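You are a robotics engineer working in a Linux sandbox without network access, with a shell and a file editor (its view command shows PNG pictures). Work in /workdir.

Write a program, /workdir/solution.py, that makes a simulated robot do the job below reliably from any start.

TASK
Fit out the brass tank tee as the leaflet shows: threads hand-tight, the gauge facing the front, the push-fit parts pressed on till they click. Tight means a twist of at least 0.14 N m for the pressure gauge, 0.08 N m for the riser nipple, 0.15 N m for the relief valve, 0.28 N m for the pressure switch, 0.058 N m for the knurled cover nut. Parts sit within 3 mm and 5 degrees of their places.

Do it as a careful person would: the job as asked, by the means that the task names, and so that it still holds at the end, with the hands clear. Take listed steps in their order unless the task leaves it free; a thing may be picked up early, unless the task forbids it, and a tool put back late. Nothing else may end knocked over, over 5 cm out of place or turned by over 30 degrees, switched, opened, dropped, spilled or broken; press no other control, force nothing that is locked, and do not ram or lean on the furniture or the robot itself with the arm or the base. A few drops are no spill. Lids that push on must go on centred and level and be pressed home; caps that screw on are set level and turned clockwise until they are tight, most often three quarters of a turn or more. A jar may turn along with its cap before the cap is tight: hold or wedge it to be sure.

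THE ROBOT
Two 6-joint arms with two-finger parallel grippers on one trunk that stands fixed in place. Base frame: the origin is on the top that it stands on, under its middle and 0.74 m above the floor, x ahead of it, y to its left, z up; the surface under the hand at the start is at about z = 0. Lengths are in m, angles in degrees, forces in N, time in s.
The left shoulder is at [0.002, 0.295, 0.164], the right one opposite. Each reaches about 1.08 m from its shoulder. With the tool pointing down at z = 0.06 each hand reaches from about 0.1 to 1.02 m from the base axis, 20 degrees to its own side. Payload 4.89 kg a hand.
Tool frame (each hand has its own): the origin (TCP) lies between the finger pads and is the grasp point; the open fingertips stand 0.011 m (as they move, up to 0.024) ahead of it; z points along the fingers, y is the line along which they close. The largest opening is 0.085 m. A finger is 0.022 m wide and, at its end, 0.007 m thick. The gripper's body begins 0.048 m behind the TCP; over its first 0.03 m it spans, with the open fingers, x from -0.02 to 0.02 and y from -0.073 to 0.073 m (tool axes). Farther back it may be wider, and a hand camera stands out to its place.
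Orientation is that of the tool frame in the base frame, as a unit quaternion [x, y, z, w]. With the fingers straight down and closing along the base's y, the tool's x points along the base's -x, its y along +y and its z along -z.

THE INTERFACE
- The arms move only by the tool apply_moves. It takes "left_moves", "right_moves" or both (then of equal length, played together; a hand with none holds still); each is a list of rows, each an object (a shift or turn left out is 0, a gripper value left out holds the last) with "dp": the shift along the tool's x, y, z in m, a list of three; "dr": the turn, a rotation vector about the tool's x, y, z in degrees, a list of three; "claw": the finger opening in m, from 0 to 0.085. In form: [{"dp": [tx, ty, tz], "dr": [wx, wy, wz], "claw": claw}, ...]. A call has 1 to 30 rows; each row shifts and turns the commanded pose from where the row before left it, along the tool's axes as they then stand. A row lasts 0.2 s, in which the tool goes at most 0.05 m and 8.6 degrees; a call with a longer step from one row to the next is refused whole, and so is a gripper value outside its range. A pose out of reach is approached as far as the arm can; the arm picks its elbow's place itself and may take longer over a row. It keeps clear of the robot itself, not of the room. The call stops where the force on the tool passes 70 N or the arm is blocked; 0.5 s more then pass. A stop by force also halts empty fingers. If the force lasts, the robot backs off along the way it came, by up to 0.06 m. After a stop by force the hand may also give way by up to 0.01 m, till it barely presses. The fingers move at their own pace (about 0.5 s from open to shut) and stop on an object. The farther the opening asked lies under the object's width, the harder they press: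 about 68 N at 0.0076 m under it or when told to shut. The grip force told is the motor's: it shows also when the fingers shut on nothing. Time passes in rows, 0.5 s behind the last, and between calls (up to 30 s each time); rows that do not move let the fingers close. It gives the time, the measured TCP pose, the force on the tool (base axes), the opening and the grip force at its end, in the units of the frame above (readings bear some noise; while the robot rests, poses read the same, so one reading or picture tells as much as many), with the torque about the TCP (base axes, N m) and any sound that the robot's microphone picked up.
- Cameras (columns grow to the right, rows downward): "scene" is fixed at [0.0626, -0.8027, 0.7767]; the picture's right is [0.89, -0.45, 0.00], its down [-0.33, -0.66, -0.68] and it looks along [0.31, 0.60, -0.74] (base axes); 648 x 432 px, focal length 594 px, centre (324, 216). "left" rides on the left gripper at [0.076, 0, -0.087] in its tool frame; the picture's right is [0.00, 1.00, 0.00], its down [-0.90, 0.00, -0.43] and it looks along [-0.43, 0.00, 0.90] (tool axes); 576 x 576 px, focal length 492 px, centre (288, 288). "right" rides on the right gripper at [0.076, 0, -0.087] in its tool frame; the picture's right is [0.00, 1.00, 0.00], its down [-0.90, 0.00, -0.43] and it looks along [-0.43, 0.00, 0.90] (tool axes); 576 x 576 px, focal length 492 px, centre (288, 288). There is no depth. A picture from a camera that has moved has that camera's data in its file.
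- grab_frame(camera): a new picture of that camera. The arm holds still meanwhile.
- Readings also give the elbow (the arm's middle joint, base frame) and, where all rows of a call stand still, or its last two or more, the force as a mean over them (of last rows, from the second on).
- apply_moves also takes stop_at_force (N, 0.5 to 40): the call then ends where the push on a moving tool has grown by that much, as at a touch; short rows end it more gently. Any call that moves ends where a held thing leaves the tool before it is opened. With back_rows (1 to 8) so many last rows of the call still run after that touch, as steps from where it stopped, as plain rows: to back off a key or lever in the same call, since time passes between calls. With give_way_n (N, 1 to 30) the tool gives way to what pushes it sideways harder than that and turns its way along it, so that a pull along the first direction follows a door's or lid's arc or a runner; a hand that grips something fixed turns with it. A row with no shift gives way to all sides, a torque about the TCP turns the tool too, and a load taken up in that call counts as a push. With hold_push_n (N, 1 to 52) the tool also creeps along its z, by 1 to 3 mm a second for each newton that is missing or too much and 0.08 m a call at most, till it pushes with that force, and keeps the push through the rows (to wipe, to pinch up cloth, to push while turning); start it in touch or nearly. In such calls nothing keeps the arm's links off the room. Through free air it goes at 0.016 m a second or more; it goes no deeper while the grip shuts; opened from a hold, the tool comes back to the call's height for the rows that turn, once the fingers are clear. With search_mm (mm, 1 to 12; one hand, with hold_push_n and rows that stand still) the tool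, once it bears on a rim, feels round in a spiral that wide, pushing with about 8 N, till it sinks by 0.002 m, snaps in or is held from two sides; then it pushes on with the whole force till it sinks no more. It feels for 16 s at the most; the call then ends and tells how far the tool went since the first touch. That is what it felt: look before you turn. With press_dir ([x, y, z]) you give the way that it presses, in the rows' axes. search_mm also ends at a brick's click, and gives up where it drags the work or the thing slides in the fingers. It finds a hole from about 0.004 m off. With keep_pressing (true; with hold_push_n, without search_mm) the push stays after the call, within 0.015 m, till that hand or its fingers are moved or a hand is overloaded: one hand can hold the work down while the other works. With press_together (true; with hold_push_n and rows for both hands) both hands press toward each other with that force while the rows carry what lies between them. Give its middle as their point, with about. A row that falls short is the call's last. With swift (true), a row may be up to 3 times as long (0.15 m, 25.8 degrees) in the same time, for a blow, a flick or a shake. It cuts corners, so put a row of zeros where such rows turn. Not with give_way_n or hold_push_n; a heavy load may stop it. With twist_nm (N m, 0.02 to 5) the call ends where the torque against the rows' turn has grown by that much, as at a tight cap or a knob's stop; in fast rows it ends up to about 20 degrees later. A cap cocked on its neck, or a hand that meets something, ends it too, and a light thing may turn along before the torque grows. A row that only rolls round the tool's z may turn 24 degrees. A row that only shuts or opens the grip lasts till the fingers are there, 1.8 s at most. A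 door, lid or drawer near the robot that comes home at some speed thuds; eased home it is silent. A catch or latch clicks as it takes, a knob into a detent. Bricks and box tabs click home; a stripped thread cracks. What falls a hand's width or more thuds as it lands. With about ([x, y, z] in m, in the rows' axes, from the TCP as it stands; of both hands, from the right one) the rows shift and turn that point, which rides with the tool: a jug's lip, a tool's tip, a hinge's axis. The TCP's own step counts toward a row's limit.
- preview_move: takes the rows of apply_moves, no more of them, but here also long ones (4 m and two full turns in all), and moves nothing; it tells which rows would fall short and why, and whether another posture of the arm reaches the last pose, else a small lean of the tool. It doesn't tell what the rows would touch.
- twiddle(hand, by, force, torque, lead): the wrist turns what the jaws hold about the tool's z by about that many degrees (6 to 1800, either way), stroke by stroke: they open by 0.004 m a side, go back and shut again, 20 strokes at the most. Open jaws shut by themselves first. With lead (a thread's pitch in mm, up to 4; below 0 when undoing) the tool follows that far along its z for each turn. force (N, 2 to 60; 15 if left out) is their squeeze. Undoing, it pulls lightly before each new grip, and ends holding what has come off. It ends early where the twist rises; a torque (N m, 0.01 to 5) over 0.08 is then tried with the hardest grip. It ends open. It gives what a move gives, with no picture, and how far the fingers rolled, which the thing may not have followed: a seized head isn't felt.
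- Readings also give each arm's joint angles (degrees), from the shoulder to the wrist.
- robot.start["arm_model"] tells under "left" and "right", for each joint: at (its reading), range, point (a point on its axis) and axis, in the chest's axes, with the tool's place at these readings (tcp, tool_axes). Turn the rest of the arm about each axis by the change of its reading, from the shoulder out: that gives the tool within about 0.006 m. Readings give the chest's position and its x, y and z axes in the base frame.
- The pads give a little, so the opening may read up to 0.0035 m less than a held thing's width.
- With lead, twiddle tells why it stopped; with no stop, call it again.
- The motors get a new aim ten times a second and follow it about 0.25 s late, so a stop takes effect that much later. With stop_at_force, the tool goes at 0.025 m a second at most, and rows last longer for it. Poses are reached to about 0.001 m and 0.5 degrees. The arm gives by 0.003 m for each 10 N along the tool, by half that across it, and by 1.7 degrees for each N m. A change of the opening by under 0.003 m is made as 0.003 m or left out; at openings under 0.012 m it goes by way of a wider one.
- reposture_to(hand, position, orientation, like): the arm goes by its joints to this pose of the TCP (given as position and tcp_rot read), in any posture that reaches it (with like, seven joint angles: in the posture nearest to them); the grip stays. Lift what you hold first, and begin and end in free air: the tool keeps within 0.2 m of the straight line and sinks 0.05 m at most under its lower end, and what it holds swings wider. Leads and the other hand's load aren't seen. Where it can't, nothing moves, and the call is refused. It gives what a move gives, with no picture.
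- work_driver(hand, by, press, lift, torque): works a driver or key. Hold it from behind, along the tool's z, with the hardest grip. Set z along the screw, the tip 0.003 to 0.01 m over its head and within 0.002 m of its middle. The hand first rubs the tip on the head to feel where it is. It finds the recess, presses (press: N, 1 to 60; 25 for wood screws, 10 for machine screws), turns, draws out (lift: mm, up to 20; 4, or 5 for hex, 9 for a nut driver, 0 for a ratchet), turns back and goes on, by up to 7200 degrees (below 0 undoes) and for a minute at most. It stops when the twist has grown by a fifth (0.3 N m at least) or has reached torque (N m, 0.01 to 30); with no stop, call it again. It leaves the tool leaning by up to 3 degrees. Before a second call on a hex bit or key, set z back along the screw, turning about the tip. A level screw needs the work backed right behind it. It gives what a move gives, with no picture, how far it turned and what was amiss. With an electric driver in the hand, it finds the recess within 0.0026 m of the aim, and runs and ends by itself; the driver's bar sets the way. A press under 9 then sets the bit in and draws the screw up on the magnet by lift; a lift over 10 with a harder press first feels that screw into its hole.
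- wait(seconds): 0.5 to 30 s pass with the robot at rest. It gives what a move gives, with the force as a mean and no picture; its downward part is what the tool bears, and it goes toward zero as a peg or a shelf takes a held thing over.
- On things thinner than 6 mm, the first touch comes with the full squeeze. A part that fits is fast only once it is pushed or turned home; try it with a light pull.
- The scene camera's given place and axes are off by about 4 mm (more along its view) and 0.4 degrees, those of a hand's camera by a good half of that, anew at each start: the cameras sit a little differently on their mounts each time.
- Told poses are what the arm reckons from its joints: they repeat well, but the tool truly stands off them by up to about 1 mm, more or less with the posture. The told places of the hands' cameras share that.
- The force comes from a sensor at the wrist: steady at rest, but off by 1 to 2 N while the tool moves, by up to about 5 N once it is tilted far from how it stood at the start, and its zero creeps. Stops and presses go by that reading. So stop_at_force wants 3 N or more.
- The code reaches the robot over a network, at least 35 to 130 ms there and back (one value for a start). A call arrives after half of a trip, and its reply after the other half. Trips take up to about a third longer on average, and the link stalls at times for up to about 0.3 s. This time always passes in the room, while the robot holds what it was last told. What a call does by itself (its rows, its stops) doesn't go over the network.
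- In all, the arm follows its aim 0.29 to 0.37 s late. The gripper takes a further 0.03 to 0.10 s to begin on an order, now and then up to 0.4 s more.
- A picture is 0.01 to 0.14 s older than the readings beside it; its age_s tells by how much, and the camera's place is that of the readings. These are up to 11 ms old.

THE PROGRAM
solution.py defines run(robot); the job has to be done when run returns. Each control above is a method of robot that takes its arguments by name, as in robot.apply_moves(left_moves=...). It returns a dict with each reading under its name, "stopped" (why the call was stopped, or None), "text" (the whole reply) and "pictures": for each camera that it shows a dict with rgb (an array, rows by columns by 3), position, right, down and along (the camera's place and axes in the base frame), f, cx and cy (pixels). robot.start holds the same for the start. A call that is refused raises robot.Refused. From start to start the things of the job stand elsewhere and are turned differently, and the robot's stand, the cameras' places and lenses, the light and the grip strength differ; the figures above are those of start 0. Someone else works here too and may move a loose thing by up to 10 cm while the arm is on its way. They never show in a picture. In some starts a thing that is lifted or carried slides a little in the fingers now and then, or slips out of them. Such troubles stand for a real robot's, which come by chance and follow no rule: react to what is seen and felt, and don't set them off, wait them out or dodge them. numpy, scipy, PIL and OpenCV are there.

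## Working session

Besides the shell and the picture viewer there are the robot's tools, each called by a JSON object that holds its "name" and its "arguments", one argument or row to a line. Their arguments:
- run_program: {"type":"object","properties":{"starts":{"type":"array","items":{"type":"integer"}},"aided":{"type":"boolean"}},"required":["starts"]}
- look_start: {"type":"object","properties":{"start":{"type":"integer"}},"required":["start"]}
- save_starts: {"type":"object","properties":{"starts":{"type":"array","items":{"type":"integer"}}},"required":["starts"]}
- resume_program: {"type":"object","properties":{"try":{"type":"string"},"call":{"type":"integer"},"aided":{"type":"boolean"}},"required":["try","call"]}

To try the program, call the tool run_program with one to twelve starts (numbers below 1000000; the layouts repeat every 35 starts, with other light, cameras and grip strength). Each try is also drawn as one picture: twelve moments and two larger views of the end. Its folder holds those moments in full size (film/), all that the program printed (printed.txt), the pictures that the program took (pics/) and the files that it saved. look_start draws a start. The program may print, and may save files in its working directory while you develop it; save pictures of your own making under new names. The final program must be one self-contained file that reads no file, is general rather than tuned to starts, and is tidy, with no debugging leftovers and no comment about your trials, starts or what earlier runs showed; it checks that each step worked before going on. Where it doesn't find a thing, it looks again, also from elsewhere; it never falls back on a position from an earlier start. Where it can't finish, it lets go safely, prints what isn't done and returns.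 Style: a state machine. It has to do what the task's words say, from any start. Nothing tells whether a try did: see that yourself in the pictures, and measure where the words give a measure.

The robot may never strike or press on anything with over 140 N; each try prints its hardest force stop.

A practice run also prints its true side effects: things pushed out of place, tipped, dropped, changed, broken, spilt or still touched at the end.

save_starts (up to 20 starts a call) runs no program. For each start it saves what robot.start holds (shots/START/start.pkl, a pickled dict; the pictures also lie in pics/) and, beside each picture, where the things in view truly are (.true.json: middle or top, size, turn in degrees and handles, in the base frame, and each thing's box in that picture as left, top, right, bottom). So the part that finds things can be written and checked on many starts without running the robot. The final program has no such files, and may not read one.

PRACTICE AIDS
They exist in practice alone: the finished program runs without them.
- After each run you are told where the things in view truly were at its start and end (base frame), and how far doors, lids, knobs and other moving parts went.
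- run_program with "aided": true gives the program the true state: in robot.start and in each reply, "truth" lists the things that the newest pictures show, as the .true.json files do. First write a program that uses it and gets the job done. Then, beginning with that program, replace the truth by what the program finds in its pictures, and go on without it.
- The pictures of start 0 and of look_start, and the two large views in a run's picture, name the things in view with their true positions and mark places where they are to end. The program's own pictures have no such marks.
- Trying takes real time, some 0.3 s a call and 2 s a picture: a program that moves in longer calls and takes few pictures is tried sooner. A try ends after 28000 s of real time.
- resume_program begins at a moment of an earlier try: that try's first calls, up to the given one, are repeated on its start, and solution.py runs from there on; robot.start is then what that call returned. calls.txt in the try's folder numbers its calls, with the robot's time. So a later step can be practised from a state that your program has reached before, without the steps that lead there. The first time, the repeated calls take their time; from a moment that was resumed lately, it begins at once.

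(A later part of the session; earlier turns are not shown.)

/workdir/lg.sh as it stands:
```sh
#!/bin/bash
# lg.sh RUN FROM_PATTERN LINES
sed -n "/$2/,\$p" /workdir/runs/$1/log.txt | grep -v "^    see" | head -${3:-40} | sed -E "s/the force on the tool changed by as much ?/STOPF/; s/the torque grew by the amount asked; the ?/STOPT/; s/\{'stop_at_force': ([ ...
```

{"name": "run_program", "arguments": {
  "starts": [365,366,368,369,371,373,374,375,376,378,381,382],
  "aided": true
}}

```text
start 365: the program ran to its end; ended at 1137 s after 506 calls; force stops 0; side effects: none; picture: runs/047_start365/film.png
truly, at the start (base frame, m): switch cover middle [0.523, -0.41, 0.026], turned -126.0 degrees; pressure gauge middle [0.267, 0.24, 0.067], turned -90.0 degrees; relief valve middle [0.423, 0.24, 0.067], turned -90.0 degrees; riser nipple middle [0.346, 0.24, 0.057], turned -90.0 degrees; pressure switch middle [0.296, -0.34, 0.064], turned -90.0 degrees; knurled cover nut middle [0.444, -0.509, 0.008], turned -23.0 degrees; push-fit ball valve middle [0.366, 0.381, 0.019], turned 170.0 degrees; blue pipe stub middle [0.411, -0.34, 0.061], turned -90.0 degrees; leaflet middle [0.631, -0.121, 0.133], turned -92.0 degrees
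truly, at the end (base frame, m): switch cover middle [0.317, -0.011, 0.218], turned -89.0 degrees; pressure gauge middle [0.317, 0.075, 0.11], turned -90.0 degrees; relief valve middle [0.313, -0.095, 0.109], turned -90.0 degrees; riser nipple middle [0.316, -0.01, 0.122], turned -134.0 degrees; pressure switch middle [0.316, -0.01, 0.208], turned 91.0 degrees; knurled cover nut middle [0.316, -0.01, 0.252], turned 87.0 degrees; push-fit ball valve middle [0.308, -0.175, 0.124], turned -90.0 degrees; blue pipe stub middle [0.316, -0.175, 0.195], turned -45.0 degrees; push-fit end cap middle [0.316, -0.175, 0.241], turned 42.0 degrees
All parts are fitted.

start 366: the program ran to its end; ended at 2678 s after 958 calls; force stops 0; side effects: none; picture: runs/047_start366/film.png
truly, at the start (base frame, m): switch cover middle [0.418, -0.625, 0.026], turned 49.0 degrees; pressure gauge middle [0.266, 0.14, 0.067], turned -90.0 degrees; relief valve middle [0.423, 0.14, 0.067], turned -90.0 degrees; riser nipple middle [0.346, 0.14, 0.057], turned -90.0 degrees; pressure switch middle [0.296, -0.44, 0.064], turned -90.0 degrees; knurled cover nut middle [0.404, -0.29, 0.008], turned -137.0 degrees; push-fit ball valve middle [0.453, 0.041, 0.019], turned 49.0 degrees; blue pipe stub middle [0.411, -0.44, 0.061], turned -90.0 degrees; leaflet middle [0.595, -0.264, 0.133], turned -88.0 degrees
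truly, at the end (base frame, m): switch cover middle [0.316, -0.11, 0.218], turned -89.0 degrees; pressure gauge middle [0.317, -0.025, 0.11], turned -90.0 degrees; relief valve middle [0.313, -0.195, 0.109], turned -90.0 degrees; riser nipple middle [0.316, -0.11, 0.122], turned -135.0 degrees; pressure switch middle [0.316, -0.11, 0.208], turned -89.0 degrees; knurled cover nut middle [0.316, -0.11, 0.252], turned -114.0 degrees; push-fit ball valve middle [0.308, -0.275, 0.124], turned -90.0 degrees; blue pipe stub middle [0.316, -0.275, 0.195], turned -45.0 degrees; push-fit end cap middle [0.316, -0.275, 0.241], turned -75.0 degrees; leaflet middle [0.617, -0.263, 0.133], turned -87.0 degrees
pressure switch: the switch slipped out of the fingers
pressure switch: the switch slipped out of the fingers
pressure switch: the switch slipped out of the fingers
pressure switch: the switch is no longer where it was
pressure switch: the fingers did not get it
pressure switch: the fingers did not get it
pressure switch: the switch slipped out of the fingers
pressure switch: the switch slipped out of the fingers
knurled cover nut: the nut is no longer where it was
ball valve: the valve slipped out of the fingers
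ball valve: the fingers met something
ball valve: the fingers met something
All parts are fitted.

start 368: the program ran to its end; ended at 1224 s after 527 calls; force stops 0; side effects: none; picture: runs/047_start368/film.png
truly, at the start (base frame, m): switch cover middle [0.381, -0.318, 0.026], turned -110.0 degrees; pressure gauge middle [0.216, 0.09, 0.067], turned -90.0 degrees; relief valve middle [0.373, 0.09, 0.067], turned -90.0 degrees; riser nipple middle [0.296, 0.09, 0.057], turned -90.0 degrees; pressure switch middle [0.246, -0.49, 0.064], turned -90.0 degrees; knurled cover nut middle [0.123, -0.548, 0.008], turned -122.0 degrees; push-fit ball valve middle [0.194, 0.288, 0.019], turned 68.0 degrees; blue pipe stub middle [0.361, -0.49, 0.061], turned -90.0 degrees; push-fit end cap middle [0.31, 0.175, 0.016], turned 57.0 degrees; leaflet middle [0.577, -0.291, 0.133], turned -87.0 degrees
truly, at the end (base frame, m): switch cover middle [0.267, -0.16, 0.218], turned -89.0 degrees; pressure gauge middle [0.267, -0.075, 0.11], turned -90.0 degrees; relief valve middle [0.263, -0.245, 0.109], turned -90.0 degrees; riser nipple middle [0.266, -0.16, 0.122], turned -135.0 degrees; pressure switch middle [0.266, -0.16, 0.208], turned -89.0 degrees; knurled cover nut middle [0.266, -0.16, 0.252], turned -26.0 degrees; push-fit ball valve middle [0.258, -0.325, 0.124], turned -91.0 degrees; blue pipe stub middle [0.266, -0.325, 0.195], turned -45.0 degrees; push-fit end cap middle [0.266, -0.325, 0.241], turned -1.0 degrees; leaflet middle [0.577, -0.291, 0.133], turned -87.0 degrees
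switch cover: the cover is no longer where it was
All parts are fitted.

start 369: the program ran to its end; ended at 1261 s after 529 calls; force stops 0; side effects: none; picture: runs/047_start369/film.png
truly, at the start (base frame, m): switch cover middle [0.296, -0.58, 0.026], turned -139.0 degrees; pressure gauge middle [0.266, 0.14, 0.067], turned -90.0 degrees; relief valve middle [0.423, 0.14, 0.067], turned -90.0 degrees; riser nipple middle [0.346, 0.14, 0.057], turned -90.0 degrees; pressure switch middle [0.296, -0.44, 0.064], turned -90.0 degrees; knurled cover nut middle [0.421, -0.242, 0.008], turned -71.0 degrees; push-fit ball valve middle [0.169, 0.025, 0.019], turned -165.0 degrees; blue pipe stub middle [0.411, -0.44, 0.061], turned -90.0 degrees; push-fit end cap middle [0.158, 0.188, 0.016], turned 144.0 degrees; leaflet middle [0.626, -0.09, 0.133], turned -97.0 degrees
truly, at the end (base frame, m): switch cover middle [0.316, -0.11, 0.218], turned 90.0 degrees; pressure gauge middle [0.317, -0.025, 0.11], turned -90.0 degrees; relief valve middle [0.313, -0.195, 0.109], turned -90.0 degrees; riser nipple middle [0.316, -0.11, 0.122], turned -135.0 degrees; pressure switch middle [0.316, -0.11, 0.208], turned 91.0 degrees; knurled cover nut middle [0.316, -0.11, 0.252], turned -81.0 degrees; push-fit ball valve middle [0.308, -0.275, 0.124], turned -90.0 degrees; blue pipe stub middle [0.316, -0.275, 0.195], turned -45.0 degrees
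All parts are fitted.

start 371: the program ran to its end; ended at 1307 s after 535 calls; force stops 1, the hardest at 80 N; side effects: none; picture: runs/047_start371/film.png
truly, at the start (base frame, m): switch cover middle [0.143, -0.212, 0.026], turned 72.0 degrees; pressure gauge middle [0.267, 0.24, 0.067], turned -90.0 degrees; relief valve middle [0.423, 0.24, 0.067], turned -90.0 degrees; riser nipple middle [0.346, 0.24, 0.057], turned -90.0 degrees; pressure switch middle [0.296, -0.34, 0.064], turned -90.0 degrees; knurled cover nut middle [0.458, -0.242, 0.008], turned -111.0 degrees; push-fit ball valve middle [0.572, 0.314, 0.019], turned -37.0 degrees; blue pipe stub middle [0.411, -0.34, 0.061], turned -90.0 degrees; push-fit end cap middle [0.572, 0.201, 0.016], turned -176.0 degrees; leaflet middle [0.616, -0.097, 0.133], turned -96.0 degrees
truly, at the end (base frame, m): switch cover middle [0.316, -0.009, 0.218], turned 90.0 degrees; pressure gauge middle [0.317, 0.075, 0.11], turned -90.0 degrees; relief valve middle [0.313, -0.095, 0.109], turned -90.0 degrees; pressure switch middle [0.316, -0.01, 0.208], turned 90.0 degrees; knurled cover nut middle [0.316, -0.01, 0.252], turned -77.0 degrees; push-fit ball valve middle [0.308, -0.175, 0.124], turned -90.0 degrees; blue pipe stub middle [0.316, -0.175, 0.195], turned -45.0 degrees; push-fit end cap middle [0.316, -0.175, 0.241], turned 118.0 degrees
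switch cover: the cover slipped out of the fingers
All parts are fitted.

start 373: the program ran to its end; ended at 1399 s after 565 calls; force stops 0; side effects: none; picture: runs/047_start373/film.png
truly, at the start (base frame, m): switch cover middle [0.112, -0.243, 0.026], turned -61.0 degrees; pressure gauge middle [0.267, 0.19, 0.067], turned -90.0 degrees; relief valve middle [0.423, 0.19, 0.067], turned -90.0 degrees; riser nipple middle [0.346, 0.19, 0.057], turned -90.0 degrees; pressure switch middle [0.296, -0.39, 0.064], turned -90.0 degrees; knurled cover nut middle [0.198, -0.224, 0.008], turned -54.0 degrees; push-fit ball valve middle [0.485, 0.28, 0.019], turned -38.0 degrees; blue pipe stub middle [0.411, -0.39, 0.061], turned -90.0 degrees; push-fit end cap middle [0.081, 0.246, 0.016], turned -71.0 degrees; leaflet middle [0.629, -0.207, 0.133], turned -104.0 degrees
truly, at the end (base frame, m): switch cover middle [0.316, -0.059, 0.218], turned -89.0 degrees; pressure gauge middle [0.317, 0.025, 0.11], turned -90.0 degrees; relief valve middle [0.313, -0.145, 0.109], turned -90.0 degrees; riser nipple middle [0.316, -0.06, 0.122], turned -135.0 degrees; pressure switch middle [0.316, -0.06, 0.208], turned 91.0 degrees; knurled cover nut middle [0.316, -0.06, 0.252], turned -79.0 degrees; push-fit ball valve middle [0.308, -0.225, 0.124], turned -89.0 degrees; blue pipe stub middle [0.316, -0.225, 0.195], turned -41.0 degrees
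ball valve: the valve slipped out of the fingers
All parts are fitted.

start 374: the program ran to its end; ended at 1276 s after 544 calls; force stops 0; side effects: none; picture: runs/047_start374/film.png
truly, at the start (base frame, m): switch cover middle [0.232, -0.566, 0.026], turned 14.0 degrees; pressure gauge middle [0.267, 0.14, 0.067], turned -90.0 degrees; relief valve middle [0.423, 0.14, 0.067], turned -90.0 degrees; riser nipple middle [0.346, 0.14, 0.057], turned -90.0 degrees; pressure switch middle [0.296, -0.44, 0.064], turned -90.0 degrees; push-fit ball valve middle [0.12, 0.17, 0.019], turned 147.0 degrees; blue pipe stub middle [0.411, -0.44, 0.061], turned -90.0 degrees; push-fit end cap middle [0.43, -0.126, 0.016], turned -39.0 degrees; leaflet middle [0.629, -0.186, 0.133], turned -91.0 degrees
truly, at the end (base frame, m): switch cover middle [0.315, -0.11, 0.218], turned 90.0 degrees; pressure gauge middle [0.317, -0.025, 0.11], turned -90.0 degrees; relief valve middle [0.313, -0.195, 0.109], turned -90.0 degrees; riser nipple middle [0.316, -0.11, 0.122], turned -135.0 degrees; pressure switch middle [0.316, -0.11, 0.208], turned 90.0 degrees; knurled cover nut middle [0.316, -0.11, 0.252], turned -18.0 degrees; push-fit ball valve middle [0.308, -0.275, 0.124], turned -90.0 degrees; blue pipe stub middle [0.316, -0.275, 0.195], turned -47.0 degrees; push-fit end cap middle [0.316, -0.275, 0.241], turned -43.0 degrees
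All parts are fitted.

start 375: the program ran to its end; ended at 2661 s after 1058 calls; force stops 0; side effects: none; picture: runs/047_start375/film.png
truly, at the start (base frame, m): switch cover middle [0.462, -0.506, 0.026], turned 7.0 degrees; pressure gauge middle [0.267, 0.24, 0.067], turned -90.0 degrees; relief valve middle [0.423, 0.24, 0.067], turned -90.0 degrees; riser nipple middle [0.346, 0.24, 0.057], turned -90.0 degrees; pressure switch middle [0.296, -0.34, 0.064], turned -90.0 degrees; push-fit ball valve middle [0.363, 0.51, 0.019], turned 75.0 degrees; blue pipe stub middle [0.411, -0.34, 0.061], turned -90.0 degrees; leaflet middle [0.575, -0.041, 0.133], turned -103.0 degrees
truly, at the end (base frame, m): switch cover middle [0.317, -0.011, 0.218], turned 90.0 degrees; pressure gauge middle [0.317, 0.075, 0.11], turned -90.0 degrees; relief valve middle [0.313, -0.095, 0.109], turned -91.0 degrees; riser nipple middle [0.316, -0.01, 0.122], turned -136.0 degrees; pressure switch middle [0.316, -0.01, 0.208], turned 91.0 degrees; knurled cover nut middle [0.316, -0.01, 0.252], turned -35.0 degrees; push-fit ball valve middle [0.308, -0.175, 0.124], turned -91.0 degrees; blue pipe stub middle [0.316, -0.175, 0.195], turned -47.0 degrees; push-fit end cap middle [0.316, -0.175, 0.241], turned -147.0 degrees
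relief valve: it faces the wrong way
relief valve: it faces the wrong way
relief valve: it faces the wrong way
relief valve: it faces the wrong way
relief valve: it faces the wrong way
All parts are fitted.

start 376: the program did not end by itself; ended at 646 s after 285 calls; force stops 0; side effects: none; picture: runs/047_start376/film.png
truly, at the start (base frame, m): switch cover middle [0.067, -0.097, 0.026], turned 170.0 degrees; pressure gauge middle [0.217, 0.19, 0.067], turned -90.0 degrees; relief valve middle [0.373, 0.19, 0.067], turned -90.0 degrees; riser nipple middle [0.296, 0.19, 0.057], turned -90.0 degrees; pressure switch middle [0.246, -0.39, 0.064], turned -90.0 degrees; push-fit ball valve middle [0.493, 0.329, 0.019], turned -25.0 degrees; blue pipe stub middle [0.361, -0.39, 0.061], turned -90.0 degrees; push-fit end cap middle [0.454, 0.275, 0.016], turned 1.0 degrees; leaflet middle [0.514, -0.13, 0.133], turned -80.0 degrees
truly, at the end (base frame, m): switch cover middle [0.067, -0.097, 0.026], turned 170.0 degrees; pressure gauge middle [0.267, 0.025, 0.11], turned -90.0 degrees; relief valve middle [0.263, -0.145, 0.109], turned -90.0 degrees; riser nipple middle [0.266, -0.06, 0.122], turned -135.0 degrees; pressure switch middle [0.246, -0.39, 0.064], turned -90.0 degrees; knurled cover nut middle [0.36, -0.498, 0.008], turned 113.0 degrees; push-fit ball valve middle [0.493, 0.329, 0.019], turned -25.0 degrees; blue pipe stub middle [0.361, -0.39, 0.061], turned -90.0 degrees; push-fit end cap middle [0.454, 0.275, 0.016], turned 1.0 degrees; leaflet middle [0.514, -0.13, 0.133], turned -80.0 degrees

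start 378: the program ran to its end; ended at 1847 s after 742 calls; force stops 0; side effects: none; picture: runs/047_start378/film.png
truly, at the start (base frame, m): switch cover middle [0.002, -0.28, 0.026], turned 166.0 degrees; pressure gauge middle [0.217, 0.19, 0.067], turned -90.0 degrees; relief valve middle [0.373, 0.19, 0.067], turned -90.0 degrees; riser nipple middle [0.296, 0.19, 0.057], turned -90.0 degrees; pressure switch middle [0.246, -0.39, 0.064], turned -90.0 degrees; push-fit ball valve middle [0.334, 0.28, 0.019], turned -11.0 degrees; blue pipe stub middle [0.361, -0.39, 0.061], turned -90.0 degrees; push-fit end cap middle [0.383, 0.288, 0.016], turned 10.0 degrees; leaflet middle [0.569, 0.012, 0.133], turned -87.0 degrees
truly, at the end (base frame, m): switch cover middle [0.267, -0.06, 0.218], turned 90.0 degrees; pressure gauge middle [0.267, 0.025, 0.11], turned -90.0 degrees; relief valve middle [0.263, -0.145, 0.109], turned -91.0 degrees; riser nipple middle [0.266, -0.06, 0.122], turned -135.0 degrees; pressure switch middle [0.266, -0.06, 0.208], turned -89.0 degrees; knurled cover nut middle [0.266, -0.06, 0.252], turned 124.0 degrees; push-fit ball valve middle [0.258, -0.225, 0.124], turned -90.0 degrees; blue pipe stub middle [0.266, -0.225, 0.195], turned -45.0 degrees; push-fit end cap middle [0.266, -0.225, 0.241], turned -20.0 degrees
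pressure gauge: the gauge is no longer where it was
riser nipple: it has moved
relief valve: the relief is no longer where it was
relief valve: it faces the wrong way
ball valve: it faces the wrong way
ball valve: it faces the wrong way
ball valve: it faces the wrong way
ball valve: it faces the wrong way
All parts are fitted.

start 381: the program ran to its end; ended at 1394 s after 600 calls; force stops 0; side effects: none; picture: runs/047_start381/film.png
truly, at the start (base frame, m): switch cover middle [0.358, -0.576, 0.026], turned 119.0 degrees; pressure gauge middle [0.216, 0.19, 0.067], turned -90.0 degrees; relief valve middle [0.373, 0.19, 0.067], turned -90.0 degrees; riser nipple middle [0.296, 0.19, 0.057], turned -90.0 degrees; pressure switch middle [0.246, -0.39, 0.064], turned -90.0 degrees; knurled cover nut middle [0.374, -0.307, 0.008], turned 22.0 degrees; push-fit ball valve middle [0.372, 0.278, 0.019], turned -22.0 degrees; blue pipe stub middle [0.361, -0.39, 0.061], turned -90.0 degrees; leaflet middle [0.549, -0.071, 0.133], turned -82.0 degrees
truly, at the end (base frame, m): switch cover middle [0.266, -0.06, 0.218], turned -89.0 degrees; pressure gauge middle [0.266, 0.025, 0.11], turned -90.0 degrees; relief valve middle [0.263, -0.145, 0.109], turned -90.0 degrees; riser nipple middle [0.266, -0.06, 0.122], turned -135.0 degrees; pressure switch middle [0.266, -0.06, 0.208], turned -89.0 degrees; knurled cover nut middle [0.266, -0.06, 0.252], turned 124.0 degrees; push-fit ball valve middle [0.258, -0.225, 0.124], turned -91.0 degrees; blue pipe stub middle [0.266, -0.225, 0.195], turned -42.0 degrees; push-fit end cap middle [0.266, -0.225, 0.241], turned 35.0 degrees
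pressure gauge: the left arm did not get there: stopped in row 5 (left hand): the arm was blocked; the commanded pose is now the measured one
All parts are fitted.

start 382: the program ran to its end; ended at 1419 s after 583 calls; force stops 0; side effects: none; picture: runs/047_start382/film.png
truly, at the start (base frame, m): switch cover middle [0.177, -0.192, 0.026], turned -5.0 degrees; pressure gauge middle [0.267, 0.14, 0.067], turned -90.0 degrees; relief valve middle [0.423, 0.14, 0.067], turned -90.0 degrees; riser nipple middle [0.346, 0.14, 0.057], turned -90.0 degrees; pressure switch middle [0.296, -0.44, 0.064], turned -90.0 degrees; knurled cover nut middle [0.404, -0.227, 0.008], turned 121.0 degrees; push-fit ball valve middle [0.266, 0.254, 0.019], turned -104.0 degrees; blue pipe stub middle [0.411, -0.44, 0.061], turned -90.0 degrees; push-fit end cap middle [0.539, 0.138, 0.016], turned 157.0 degrees; leaflet middle [0.581, -0.154, 0.133], turned -101.0 degrees
truly, at the end (base frame, m): switch cover middle [0.316, -0.11, 0.218], turned 90.0 degrees; pressure gauge middle [0.317, -0.025, 0.11], turned -90.0 degrees; relief valve middle [0.313, -0.195, 0.109], turned -90.0 degrees; riser nipple middle [0.316, -0.11, 0.122], turned -135.0 degrees; pressure switch middle [0.316, -0.11, 0.208], turned 90.0 degrees; knurled cover nut middle [0.316, -0.11, 0.252], turned 90.0 degrees; push-fit ball valve middle [0.308, -0.275, 0.124], turned -90.0 degrees; blue pipe stub middle [0.316, -0.275, 0.195], turned -44.0 degrees; push-fit end cap middle [0.316, -0.275, 0.241], turned 130.0 degrees
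ball valve: the valve is no longer where it was
ball valve: the valve slipped out of the fingers
All parts are fitted.
```

```bash
cd /workdir; ls runs/047_start376; cat runs/047_start376/printed.txt | tail; tail -5 runs/047_start376/calls.txt | cut -c1-200; tail -12 runs/047_start376/log.txt | cut -c1-200; for r in 375 378; do echo == $r; grep -E "^    heading|SETBACK" runs/047_start$r/log.txt | cut -c1-150; done
```

```text
calls.txt
film
film.png
log.txt
pics
printed.txt
solution.py
281 640.6 s apply_moves
282 640.7 s grab_frame
283 642.6 s apply_moves
284 642.6 s grab_frame
285 646.4 s apply_moves
    . r {'twist_nm': 0.23} p[0.2662, -0.1451, 0.1531] r30.9 F[-0.8, 0.6, -1.6] M-0.13 w0.0253 the torque grew by the amount asked; the 
    . r {'twist_nm': 1.0} p[0.2662, -0.1451, 0.1531] r30.9 F[-0.1, 0.7, -1.0] M0.01 w0.0253  
    . r {'twist_nm': 1.0} p[0.2662, -0.1451, 0.1531] r30.9 F[0.4, 0.7, -0.8] M0.27 w0.0253  
    . r {'twist_nm': 1.0} p[0.2662, -0.1451, 0.1531] r31.0 F[0.3, 0.1, -1.0] M0.66 w0.0253  
release relief right t=638 real=820 lag-0.8 h2.1 w0.0253
check relief right t=641 real=822 
    fit 46 L0.56 s0.67 [0. 0. 0.] [-0.  -0.   0.1] [ 265.5 -145.3   72. ] y0.2 up[-0.  0.  1.] true [0.263, -0.145, 0.109] y0 t0 z0.072
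    heading 47 s0.64 [ 265.7 -145.4   72. ] y0.0 up[-0.  0.  1.] true [0.263, -0.145, 0.109] y0 t0 z0.072
find switch right t=643 real=829 
choose_grip switch None t=643 real=829 
  plan True grip [ 0.   0.  51.5] y-90.0 up[ 0.  0. -1.] goal [265.5 -60.3 164. ] y0.0 up[-0.  0.  1.]
pick switch left t=643 real=829 
== 375
    heading 25 s0.68 [316.6  75.4  72. ] y-0.0 up[ 0. -0.  1.] true [0.317, 0.075, 0.11] y0 t0 z0.072
    heading 34 s0.63 [315.8 -95.1  72. ] y135.0 up[-0.  0.  1.] true [0.313, -0.095, 0.109] y0 t0 z0.072
SETBACK check it faces the wrong way w0.043 true [0.313, -0.095, 0.109] y0 t0 z0.072
    heading 39 s0.56 [315.5 -95.   72. ] y-76.6 up[0. 0. 1.] true [0.317, -0.093, 0.109] y-121 t0 z0.072
SETBACK check it faces the wrong way w0.043 true [0.317, -0.093, 0.109] y-121 t0 z0.072
    heading 44 s0.62 [316.1 -95.4  72. ] y-60.5 up[0. 0. 1.] true [0.315, -0.093, 0.109] y-60 t0 z0.072
SETBACK check it faces the wrong way w0.043 true [0.315, -0.093, 0.109] y-60 t0 z0.072
    heading 49 s0.65 [315.6 -95.   72. ] y115.9 up[-0. -0.  1.] true [0.313, -0.095, 0.109] y0 t0 z0.072
SETBACK check it faces the wrong way w0.043 true [0.313, -0.095, 0.109] y0 t0 z0.072
    heading 54 s0.65 [315.7 -95.3  72. ] y-118.9 up[0. 0. 1.] true [0.317, -0.093, 0.109] y-120 t0 z0.072
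SETBACK check it faces the wrong way w0.043 true [0.317, -0.093, 0.109] y-120 t0 z0.072
    heading 59 s0.63 [316.1 -94.8  72. ] y-0.7 up[ 0. -0.  1.] true [0.313, -0.095, 0.109] y-1 t0 z0.072
    heading 63 s0.65 [315.9 -11.2 164. ] y-179.6 up[-0.  0.  1.] true [0.316, -0.01, 0.208] y-179 t0 z0.164
    heading 67 s0.60 [316.2 -10.2 192. ] y-179.4 up[ 0. -0.  1.] true [0.317, -0.011, 0.218] y-180 t0 z0.192
    heading 82 s0.73 [ 314.6 -174.7  153.3] y-0.2 up[-0. -0.  1.] true [0.306, -0.174, 0.195] y-1 t0 z0.154
    heading 84 s0.75 [ 315.7 -174.9   83. ] y-1.3 up[ 0. -0.  1.] true [0.308, -0.175, 0.124] y-1 t0 z0.083
== 378
SETBACK pick the gauge is no longer where it was w0.0412 true [0.217, 0.19, 0.067] y0 t0 z0.029
    heading 35 s0.69 [266.5  25.   72. ] y-0.3 up[-0. -0.  1.] true [0.267, 0.025, 0.11] y0 t0 z0.072
SETBACK pick it has moved w0.0312 true [0.296, 0.19, 0.057] y0 t0 z0.006
SETBACK pick the relief is no longer where it was w0.0428 true [0.373, 0.19, 0.067] y0 t0 z0.029
    heading 49 s0.65 [ 265.7 -145.    72. ] y-59.4 up[ 0. -0.  1.] true [0.265, -0.143, 0.109] y-61 t0 z0.072
SETBACK check it faces the wrong way w0.0432 true [0.265, -0.143, 0.109] y-61 t0 z0.072
    heading 54 s0.64 [ 266.  -144.7   72. ] y-0.4 up[-0. -0.  1.] true [0.263, -0.145, 0.109] y-1 t0 z0.072
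    heading 58 s0.69 [265.9 -60.6 164. ] y0.3 up[-0. -0.  1.] true [0.266, -0.06, 0.208] y0 t0 z0.164
    heading 61 s0.68 [266.6 -60.6 192. ] y0.2 up[ 0. -0.  1.] true [0.267, -0.06, 0.218] y-179 t0 z0.192
    heading 72 s0.77 [ 263.7 -228.3  150. ] y-0.1 up[0.01 0.   1.  ] true [0.255, -0.229, 0.191] y0 t1 z0.15
    heading 74 s0.75 [ 265.9 -224.8   83.1] y-4.7 up[-0. -0.  1.] true [0.258, -0.224, 0.124] y-5 t0 z0.083
SETBACK check it faces the wrong way w0.0528 true [0.258, -0.224, 0.124] y-5 t0 z0.083
    heading 78 s0.77 [ 265.9 -225.    83.1] y-4.9 up[-0. -0.  1.] true [0.258, -0.224, 0.124] y-5 t0 z0.083
SETBACK check it faces the wrong way w0.0524 true [0.258, -0.224, 0.124] y-5 t0 z0.083
    heading 82 s0.70 [ 266.  -224.9   83.1] y-4.5 up[-0. -0.  1.] true [0.258, -0.224, 0.124] y-5 t0 z0.083
SETBACK check it faces the wrong way w0.0524 true [0.258, -0.224, 0.124] y-5 t0 z0.083
    heading 86 s0.75 [ 266.  -224.9   83.1] y-4.9 up[-0. -0.  1.] true [0.258, -0.224, 0.124] y-5 t0 z0.083
SETBACK check it faces the wrong way w0.0524 true [0.258, -0.224, 0.124] y-5 t0 z0.083
    heading 89 s0.76 [ 265.8 -225.2  150.5] y-2.0 up[-0.01  0.01  1.  ] true [0.258, -0.225, 0.192] y-2 t0 z0.151
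    heading 91 s0.77 [ 265.8 -225.3   83. ] y-0.5 up[-0. -0.  1.] true [0.258, -0.225, 0.124] y0 t0 z0.083
```

```bash
cd /workdir && echo == 371; grep -n -B8 -A6 "passed its limit" runs/047_start371/log.txt | grep -v "    see" | cut -c1-230; echo == 381; head -12 runs/047_start381/log.txt | cut -c1-260; grep -n '!!' runs/047_start381/log.txt | cut -c1-300
```

```text
== 371
249-    inhand 58 L0.63 s0.73 [-0.2 -0.2  0.4] [-0. -0. -0.] [ 315.9 -175.9  153.2] y0.3 up[ 0. -0.  1.] true [0.308, -0.176, 0.194] y1 t0 z0.153
250-    heading 58 s0.74 [ 315.9 -175.9  153.1] y0.8 up[ 0. -0.  1.] true [0.308, -0.176, 0.194] y1 t0 z0.153
251-slide_on valve left t=1133 real=1388 lag-0.1 h50.8 w0.0335
252-    . l {'stop_at_force': 4} p[0.3161, -0.175, 0.1605] r-20.9 F[0.8, 0.6, -1.4] M0.0 w0.0335 the force on the tool changed by as much 
253-press valve left t=1138 real=1393 lag-0.1 h1.0 w0.0335
254-    . l {'stop_at_force': 4} p[0.3163, -0.1754, 0.1912] r-20.7 F[0.8, 0.7, 1.0] M0.01 w0.0191 the force on the tool changed by as much 
255-    . l {'hold_push_n': 25} p[0.3165, -0.1759, 0.191] r-20.7 F[-1.5, 4.6, 24.6] M0.01 w0.0195  
256-    . l {'hold_push_n': 38} p[0.3167, -0.1758, 0.1908] r-20.9 F[-2.5, 4.7, 37.5] M0.0 w0.0199  
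257:    . l {'hold_push_n': 50} p[0.316, -0.1754, 0.1899] r-20.8 F[-0.9, 0.0, 2.7] M0.01 w0.0187 the force on the tool passed its limit a ['heard: snap', 'stops so far: 1, the hardest at 80 N']
258-release valve left t=1151 real=1405 
259-check valve left t=1154 real=1407 
260-    fit 59 L0.44 s0.73 [-0.3 -0.3 -0. ] [-0.  -0.  -0.5] [ 315.7 -174.9   83. ] y-0.4 up[0. 0. 1.] true [0.308, -0.175, 0.124] y0 t0 z0.083
261-    heading 60 s0.79 [ 316.2 -174.5   83. ] y-0.2 up[0. 0. 1.] true [0.308, -0.175, 0.124] y0 t0 z0.083
262-find pipe left t=1168 real=1424 
263-find gauge None t=1168 real=1424 
== 381
look_around gauge None t=0 real=0 
    !! ['stopped in row 5 (left hand): the arm was blocked; the commanded pose is now the measured one'] [19.4, 13.0, 0.0, 74.2, 87.4, 89.6, 23.2] [-13.0, -20.4, 0.0, 109.9, 89.5, 90.0, -13.0] 0.0853
    . l {} p[0.5696, 0.0967, 0.356] r23.2 F[0.4, 0.1, 0.3] M-0.01 w0.0853 the arm was blocked; the commanded pose  ['stops so far: 1']
SETBACK look_around the left arm did not get there: stopped in row 5 (left hand): the arm was blocked; the commanded pose is now the measured one None true [0.216, 0.19, 0.067] y0 t0 z0.029
recover gauge None t=3 real=4 
look_around gauge None t=3 real=4 
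    see tee 0 ['0.15 [518 -12]'] 4.5s
    see tee 2 ['0.43 [ 267 -105]', '0.16 [ 254 -274]'] 0.6s
    see tee 3 ['0.48 [ 269 -101]', '0.26 [ 268 -269]', '0.15 [ 269 -119]'] 10.5s
  located tee 3 [ 268.8 -101.1   -0. ] y-0.2 up[-0. -0.  1.] 
    see leaflet 0 ['0.28 [461  61]', '0.26 [539 -57]', '0.21 [ 550 -124]'] 1.6s
    see leaflet 4 ['0.27 [ 601 -289]', '0.26 [ 568 -224]', '0.25 [ 531 -131]'] 4.5s
2:    !! ['stopped in row 5 (left hand): the arm was blocked; the commanded pose is now the measured one'] [19.4, 13.0, 0.0, 74.2, 87.4, 89.6, 23.2] [-13.0, -20.4, 0.0, 109.9, 89.5, 90.0, -13.0] 0.0853
```

```bash
cd /workdir && grep -E "located|calibrated|^pick|^carry" runs/047_start376/log.txt | cut -c1-140; ls -la --time-style=full-iso runs/047_start376/ runs/047_start376/pics | cut -c24- | (head -10; tail -4); for r in runs/047_*; do echo $r $(stat -c %y $r/log.txt | cut -c12-19) $(stat -c %y $r/film.png | cut -c12-19) $(grep "^finish" $r/log.txt | sed 's/.*real/real/'); done; dmesg 2>/dev/null | tail -3; cat runs/047_start376/pics/$(ls runs/047_start376/pics | grep json | grep -v true | tail -1)
```

```text
  located tee 3 [264.3 -99.    0. ] y0.2 up[0. 0. 1.] 
  located leaflet 5 [ 501.9 -131.6    0. ] y10.6 up[-0.  0.  1.] true [0.514, -0.13, 0.133] y10 t0 z0.0
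  located left rack 6 [289.4 188.    0. ] y0.1 up[-0. -0.  1.] 
  located right rack 8 [ 296.  -388.5   -0. ] y0.1 up[ 0. -0.  1.] 
  calibrated left [ 0.9 -2.1  0.8] [ 0.35 -0.01  0.07] [ 265.4 -100.2   -0. ] y-0.0 up[ 0. -0.  1.]
  calibrated right [-0.7 -1.1 -1.4] [0.06 0.   0.1 ] [ 265.5 -100.4    0. ] y0.1 up[-0.  0.  1.]
  located cover 30 [ 66.3 -97.5  -0. ] y80.1 up[ 0. -0.  1.] true [0.067, -0.097, 0.026] y-100 t0 z0.0
  located valve 31 [467.1 294.9  17.5] y62.3 up[-0.26  0.97 -0.01] true [0.493, 0.329, 0.019] y65 t90 z-0.011
  located cap 33 [453.7 274.9   0. ] y-1.6 up[0. 0. 1.] true [0.454, 0.275, 0.016] y91 t0 z0.0
  located nut 34 [ 360.1 -498.6    0. ] y5.6 up[-0. -0.  1.] true [0.36, -0.498, 0.008] y-157 t0 z0.0
pick gauge left t=218 real=345 
carry gauge left t=236 real=364 lag-0.1 h34.1 w0.0229
pick nipple left t=358 real=507 
carry nipple left t=378 real=527 lag45.1 h10.5 w0.0132
pick relief right t=506 real=684 
carry relief right t=536 real=710 lag-0.0 h32.6 w0.0249
pick switch left t=643 real=829 


ent    4096 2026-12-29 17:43:41.177679400 +0000 .
ent    4096 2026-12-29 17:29:46.257648884 +0000 ..
ent    6643 1970-01-01 00:00:00.000000000 +0000 calls.txt
ent    4096 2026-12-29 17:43:41.137679398 +0000 film
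ent 1645399 1970-01-01 00:00:00.000000000 +0000 film.png
ent   13672 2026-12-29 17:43:22.653678722 +0000 log.txt
ent    4096 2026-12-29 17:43:19.939645391 +0000 pics
ent       0 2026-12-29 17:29:32.481648380 +0000 printed.txt
runs/047_start365 17:52:40 00:00:00 real=1400
runs/047_start366 18:23:10 00:00:00 real=3228
runs/047_start368 17:54:43 00:00:00 real=1505
runs/047_start369 17:54:13 00:00:00 real=1490
runs/047_start371 17:56:01 00:00:00 real=1567
runs/047_start373 17:57:18 00:00:00 real=1642
runs/047_start374 17:54:41 00:00:00 real=1517
runs/047_start375 18:17:28 00:00:00 real=2869
runs/047_start376 17:43:22 00:00:00
runs/047_start378 18:04:08 00:00:00 real=2057
runs/047_start381 17:56:28 00:00:00 real=1612
runs/047_start382 17:59:05 00:00:00 real=1746
{"position": [0.2044, -0.1466, 0.3212], "right": [-0.0076, 1.0, 0.0027], "down": [0.9646, 0.0067, 0.2636], "along": [0.2636, 0.0047, -0.9646], "f": 492.0, "cx": 288.0, "cy": 288.0, "age_s": 0.035}
```

```bash
cd /workdir/dev && tail -32 psim.py
```

```text
    def let_go(s,pose): super().let_go(pose); s.cell.robot.W[s.step.part]=pose
    def lower(s): s.hand.line(s.plan.goal@inverse(s.thing.hold)); s.hand.clicked=True
    def start_thread(s): s.lower(); s.turn_part(14,2,1); s.regrip(s.held[:2,3],1); s.turn_part(ROLL_END-s.hand.joints[5],8,1); s.regrip(s.held[:2,3],1); s.turn_part(s.lag%(s.step.repeat or 1)+.1,8,1); return s.release
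    def shove(s): LOGS.append(f'[{s.step.part} {s.hand.name[0]} shove {(s.plan.goal-s.thing.pose)[:2,3].round(2)}]'); r=super().shove(); s.cell.robot.W[s.step.part]=s.plan.goal; return r
    def pick(s):
        lean=round(np.degrees(np.arccos(-(s.thing.pose@s.plan.grip)[2,2].clip(-1,1))))
        if lean or not s.plan.final: LOGS.append(f"[{s.step.part} {s.hand.name[0]}{'' if s.plan.final else ' move'} {lean}]")
        return super().pick()
    def run(s):
        state=s.look_around; s.slow=(0,)
        while state:
            s.now=state.__name__; t=time.time()
            try: state=state()
            except Setback as e:
                LOGS.append(f'{s.step.part}/{s.now}: {e}'); s.tries[s.step.part]+=1
                if os.environ.get('HALT'): raise
                state=s.recover if s.tries[s.step.part]<m.PATIENCE+3 else s.finish
            if s.now!='look_around': s.slow=max(s.slow,(round(time.time()-t),s.now))
m.PATIENCE=5
def play(i,W):
    LOGS.clear(); r=Fake(i,W); t=time.time(); r.job=job=J(r); globals()['JOB']=job
    try: job.run()
    except AssertionError as e: LOGS.append(f'{job.now} {job.step.part} {e}')
    out=[l for k,l in enumerate(LOGS) if l not in LOGS[:k] and not l.startswith('All')]
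    return f"t{r.r['t']:.0f} cpu{time.time()-t:.0f}"+(f' slow{job.slow}' if job.slow[0]>6 else '')+(f' gap{r.worst}' if r.worst[0]<-.0005 and r.worst[1]!='look_around' else '')+(f' arms{r.arms}' if r.arms[0]<27 else '')+(f' jump{r.jump}' if r.jump[0]>24 else '')+' '+' '.join(out)
def world(a):
    rng=np.random.default_rng(int(a.lstrip('r'))); i=int(a.lstrip('r'))%35; W=layout(i)
    for k in('cover','nut','cap','valve'):
        if k not in W or a[0]=='r': scatter(W,k,rng,SHAPES[k].rests[1] if k=='valve' else None,gap=.04)
    return i,W
if __name__=='__main__':
    for a in ARGS: print(a,play(*world(a)),flush=True)
```

```bash
cd /workdir/dev && python3 off2.py 300 4 047_start375 33:relief 34:relief 49:relief 59:relief 047_start378 30:gauge 48:relief 49:relief 74:valve; cd ..; ./lg.sh 047_start378 "^find gauge" 400 170 | grep -E "gauge|relief|nipple|fit |inhand|calib" | grep -v "^tighten\|^release\|^choose" | sed -n '1,60p' | sed 's/ real=[0-9]*//'; grep calibrated runs/047_start378/log.txt
```

```text
find gauge None t=169 
pick gauge left t=169 
 fit 28 L0.10 s0.42 [ 0.1 -0.1 -0. ] [ 0. 0. -0.2] [223.3 189.6 29. ] y-0.3  true [0.217,0.19,0.067] y0 t0 z0.029
 fit 29 L0.04 s0.28 [0.1 0.3 0. ] [-0. 0. 0.5] [223.5 189.9 29. ] y0.2  true [0.217,0.19,0.067] y0 t0 z0.029
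SETBACK pick the gauge is no longer where it was w0.0412 true [0.217,0.19,0.067] y0 t0 z0.029
recover gauge left t=181 
find gauge left t=186 
 located gauge 31 [216.9 189.5 29. ] y-0.2  true [0.217,0.19,0.067] y0 t0 z0.029
pick gauge left t=196 
 fit 32 L0.27 s0.70 [-0.1 0.3 0. ] [ 0. -0. -0.] [216.7 189.8 29. ] y-0.2  true [0.217,0.19,0.067] y0 t0 z0.029
 fit 33 L0.16 s0.54 [ 0.1 -0.1 0. ] [-0. -0. -0.1] [216.8 189.7 29. ] y-0.3  true [0.217,0.19,0.067] y0 t0 z0.029
carry gauge left t=217 lag-0.2 h33.6 w0.0228
 inhand 34 L0.21 s0.61 [ 1.9 0.3 -0.2] [0. 0. 0.] [266. 25.8 142.2] y-0.2  true [0.266,0.025,0.177] y0 t0 z0.139
start_thread gauge left t=222 lag-0.2 h50.9 w0.0228
check gauge left t=343 
 fit 35 L0.26 s0.69 [0.6 0.1 0. ] [-0. -0. -0.3] [266.5 25. 72. ] y-0.3  true [0.267,0.025,0.11] y0 t0 z0.072
find nipple left t=343 
pick nipple left t=343 
 fit 36 L0.40 s0.63 [-4.4 -0.2 0. ] [ 0. 0. -0.] [298.8 189.3 6. ] y-0.1  true [0.296,0.19,0.057] y0 t0 z0.006
 fit 37 L0.68 s0.76 [-2.6 0.1 0. ] [-0. 0. -0.] [296.2 189.4 6. ] y-0.1  true [0.296,0.19,0.057] y0 t0 z0.006
recover nipple left t=358 
find nipple left t=361 
pick nipple left t=361 
 fit 38 L0.68 s0.81 [0.3 0.1 0. ] [ 0. -0. -0.] [296.5 189.5 6. ] y-0.1  true [0.296,0.19,0.057] y0 t0 z0.006
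 fit 39 L0.68 s0.76 [0.2 0.2 0. ] [ 0. 0. -0.] [296.7 189.7 6. ] y-0.1  true [0.296,0.19,0.057] y0 t0 z0.006
carry nipple left t=376 lag44.8 h11.4 w0.0132
 inhand 40 L0.78 s0.82 [1.1 0.4 0.3] [ 0.1 -0. 0. ] [266.1 -58.9 142. ] y-45.1  true [0.266,-0.059,0.192] y-45 t0 z0.141
start_thread nipple left t=384 lag-0.1 h50.0 w0.0132
check nipple left t=508 
 fit 41 L0.70 s0.76 [-0.2 -0.6 0. ] [-0. -0. 0.] [265.6 -60.7 72. ] y-45.0  true [0.266,-0.06,0.122] y-45 t0 z0.072
find relief left t=508 
pick relief right t=508 
 fit 42 L0.06 s0.34 [1. 1.4 0. ] [-0. -0. 0.9] [384.3 190.7 29. ] y0.8  true [0.373,0.19,0.067] y0 t0 z0.029
SETBACK pick the relief is no longer where it was w0.0428 true [0.373,0.19,0.067] y0 t0 z0.029
recover relief right t=527 
find relief right t=529 
 located relief 44 [376.1 189.1 29. ] y46.4  true [0.373,0.19,0.067] y0 t0 z0.029
pick relief right t=556 
 fit 45 L0.40 s0.51 [-0.2 1.1 -0. ] [-0. -0. 5.7] [375.9 190.2 29. ] y52.0  true [0.373,0.19,0.067] y0 t0 z0.029
 fit 46 L0.39 s0.50 [-0.6 0.2 -0. ] [-0. 0. -0.1] [375.3 190.4 29. ] y52.0  true [0.373,0.19,0.067] y0 t0 z0.029
carry relief right t=592 lag51.8 h34.2 w0.0252
 inhand 47 L0.42 s0.54 [0. 0.1 4.8] [ 0. 0. -0.] [ 265.9 -145. 137.4] y-0.3  true [0.265,-0.143,0.175] y-61 t1 z0.137
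start_thread relief right t=598 lag-0.2 h50.4 w0.0252
check relief right t=709 
 fit 48 L0.52 s0.59 [0.5 0.4 0. ] [-0. 0. -1.1] [ 266.3 -144.8 72. ] y-1.2  true [0.265,-0.143,0.109] y-61 t0 z0.072
recover relief right t=712 
find relief right t=715 
pick relief right t=715 
 fit 50 L0.51 s0.66 [-0. 0. -0.] [-0. -0. -0.4] [ 265.8 -145.1 72. ] y-59.9  true [0.265,-0.143,0.109] y-61 t0 z0.072
 fit 51 L0.51 s0.62 [ 0.5 0.4 -0. ] [-0. -0. -0.7] [ 266.3 -144.8 72. ] y-60.6  true [0.265,-0.143,0.109] y-61 t0 z0.072
unscrew relief right t=738 lag298.7 h0.8 w0.0252
carry relief right t=878 lag75.8 h82.0 w0.0248
 inhand 52 L0.57 s0.71 [ 0.8 -0.1 0.1] [ 0. 0. -0.] [ 266. -145.1 140.7] y0.2  true [0.263,-0.145,0.177] y0 t0 z0.14
start_thread relief right t=884 lag-0.4 h49.4 w0.0248
check relief right t=990 
 fit 53 L0.59 s0.67 [0.3 0.4 0. ] [ 0. -0. -0.7] [ 266.1 -144.7 72. ] y-0.7  true [0.263,-0.145,0.109] y-1 t0 z0.072
 fit 55 L0.53 s0.63 [-0.1 -0.4 0. ] [-0. 0. 0.] [ 245.7 -389.9 20. ] y0.0  true [0.246,-0.39,0.064] y0 t0 z0.02
 fit 56 L0.47 s0.58 [-0.3 -0.1 0. ] [ 0. -0. -0.4] [ 245.4 -390. 20. ] y-0.4  true [0.246,-0.39,0.064] y0 t0 z0.02
 inhand 57 L0.44 s0.60 [-0.4 0.6 0.8] [ 0. -0. -0.] [266.4 -59.7 233.1] y-0.3  true [0.267,-0.059,0.276] y0 t0 z0.232
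 fit 58 L0.49 s0.69 [ 0.1 -0.5 0. ] [0. 0. 0.3] [265.9 -60.6 164. ] y0.3  true [0.266,-0.06,0.208] y0 t0 z0.164
  calibrated left [-2.1 -2.  -3.7] [ 0.42 -0.27  0.02] [ 265.8 -100.6   -0. ] y-0.1 up[-0. -0.  1.]
  calibrated right [ 0.7 -1.6  4.5] [-0.07  0.02  0.06] [265.8 -99.8   0. ] y0.1 up[-0. -0.  1.]
```

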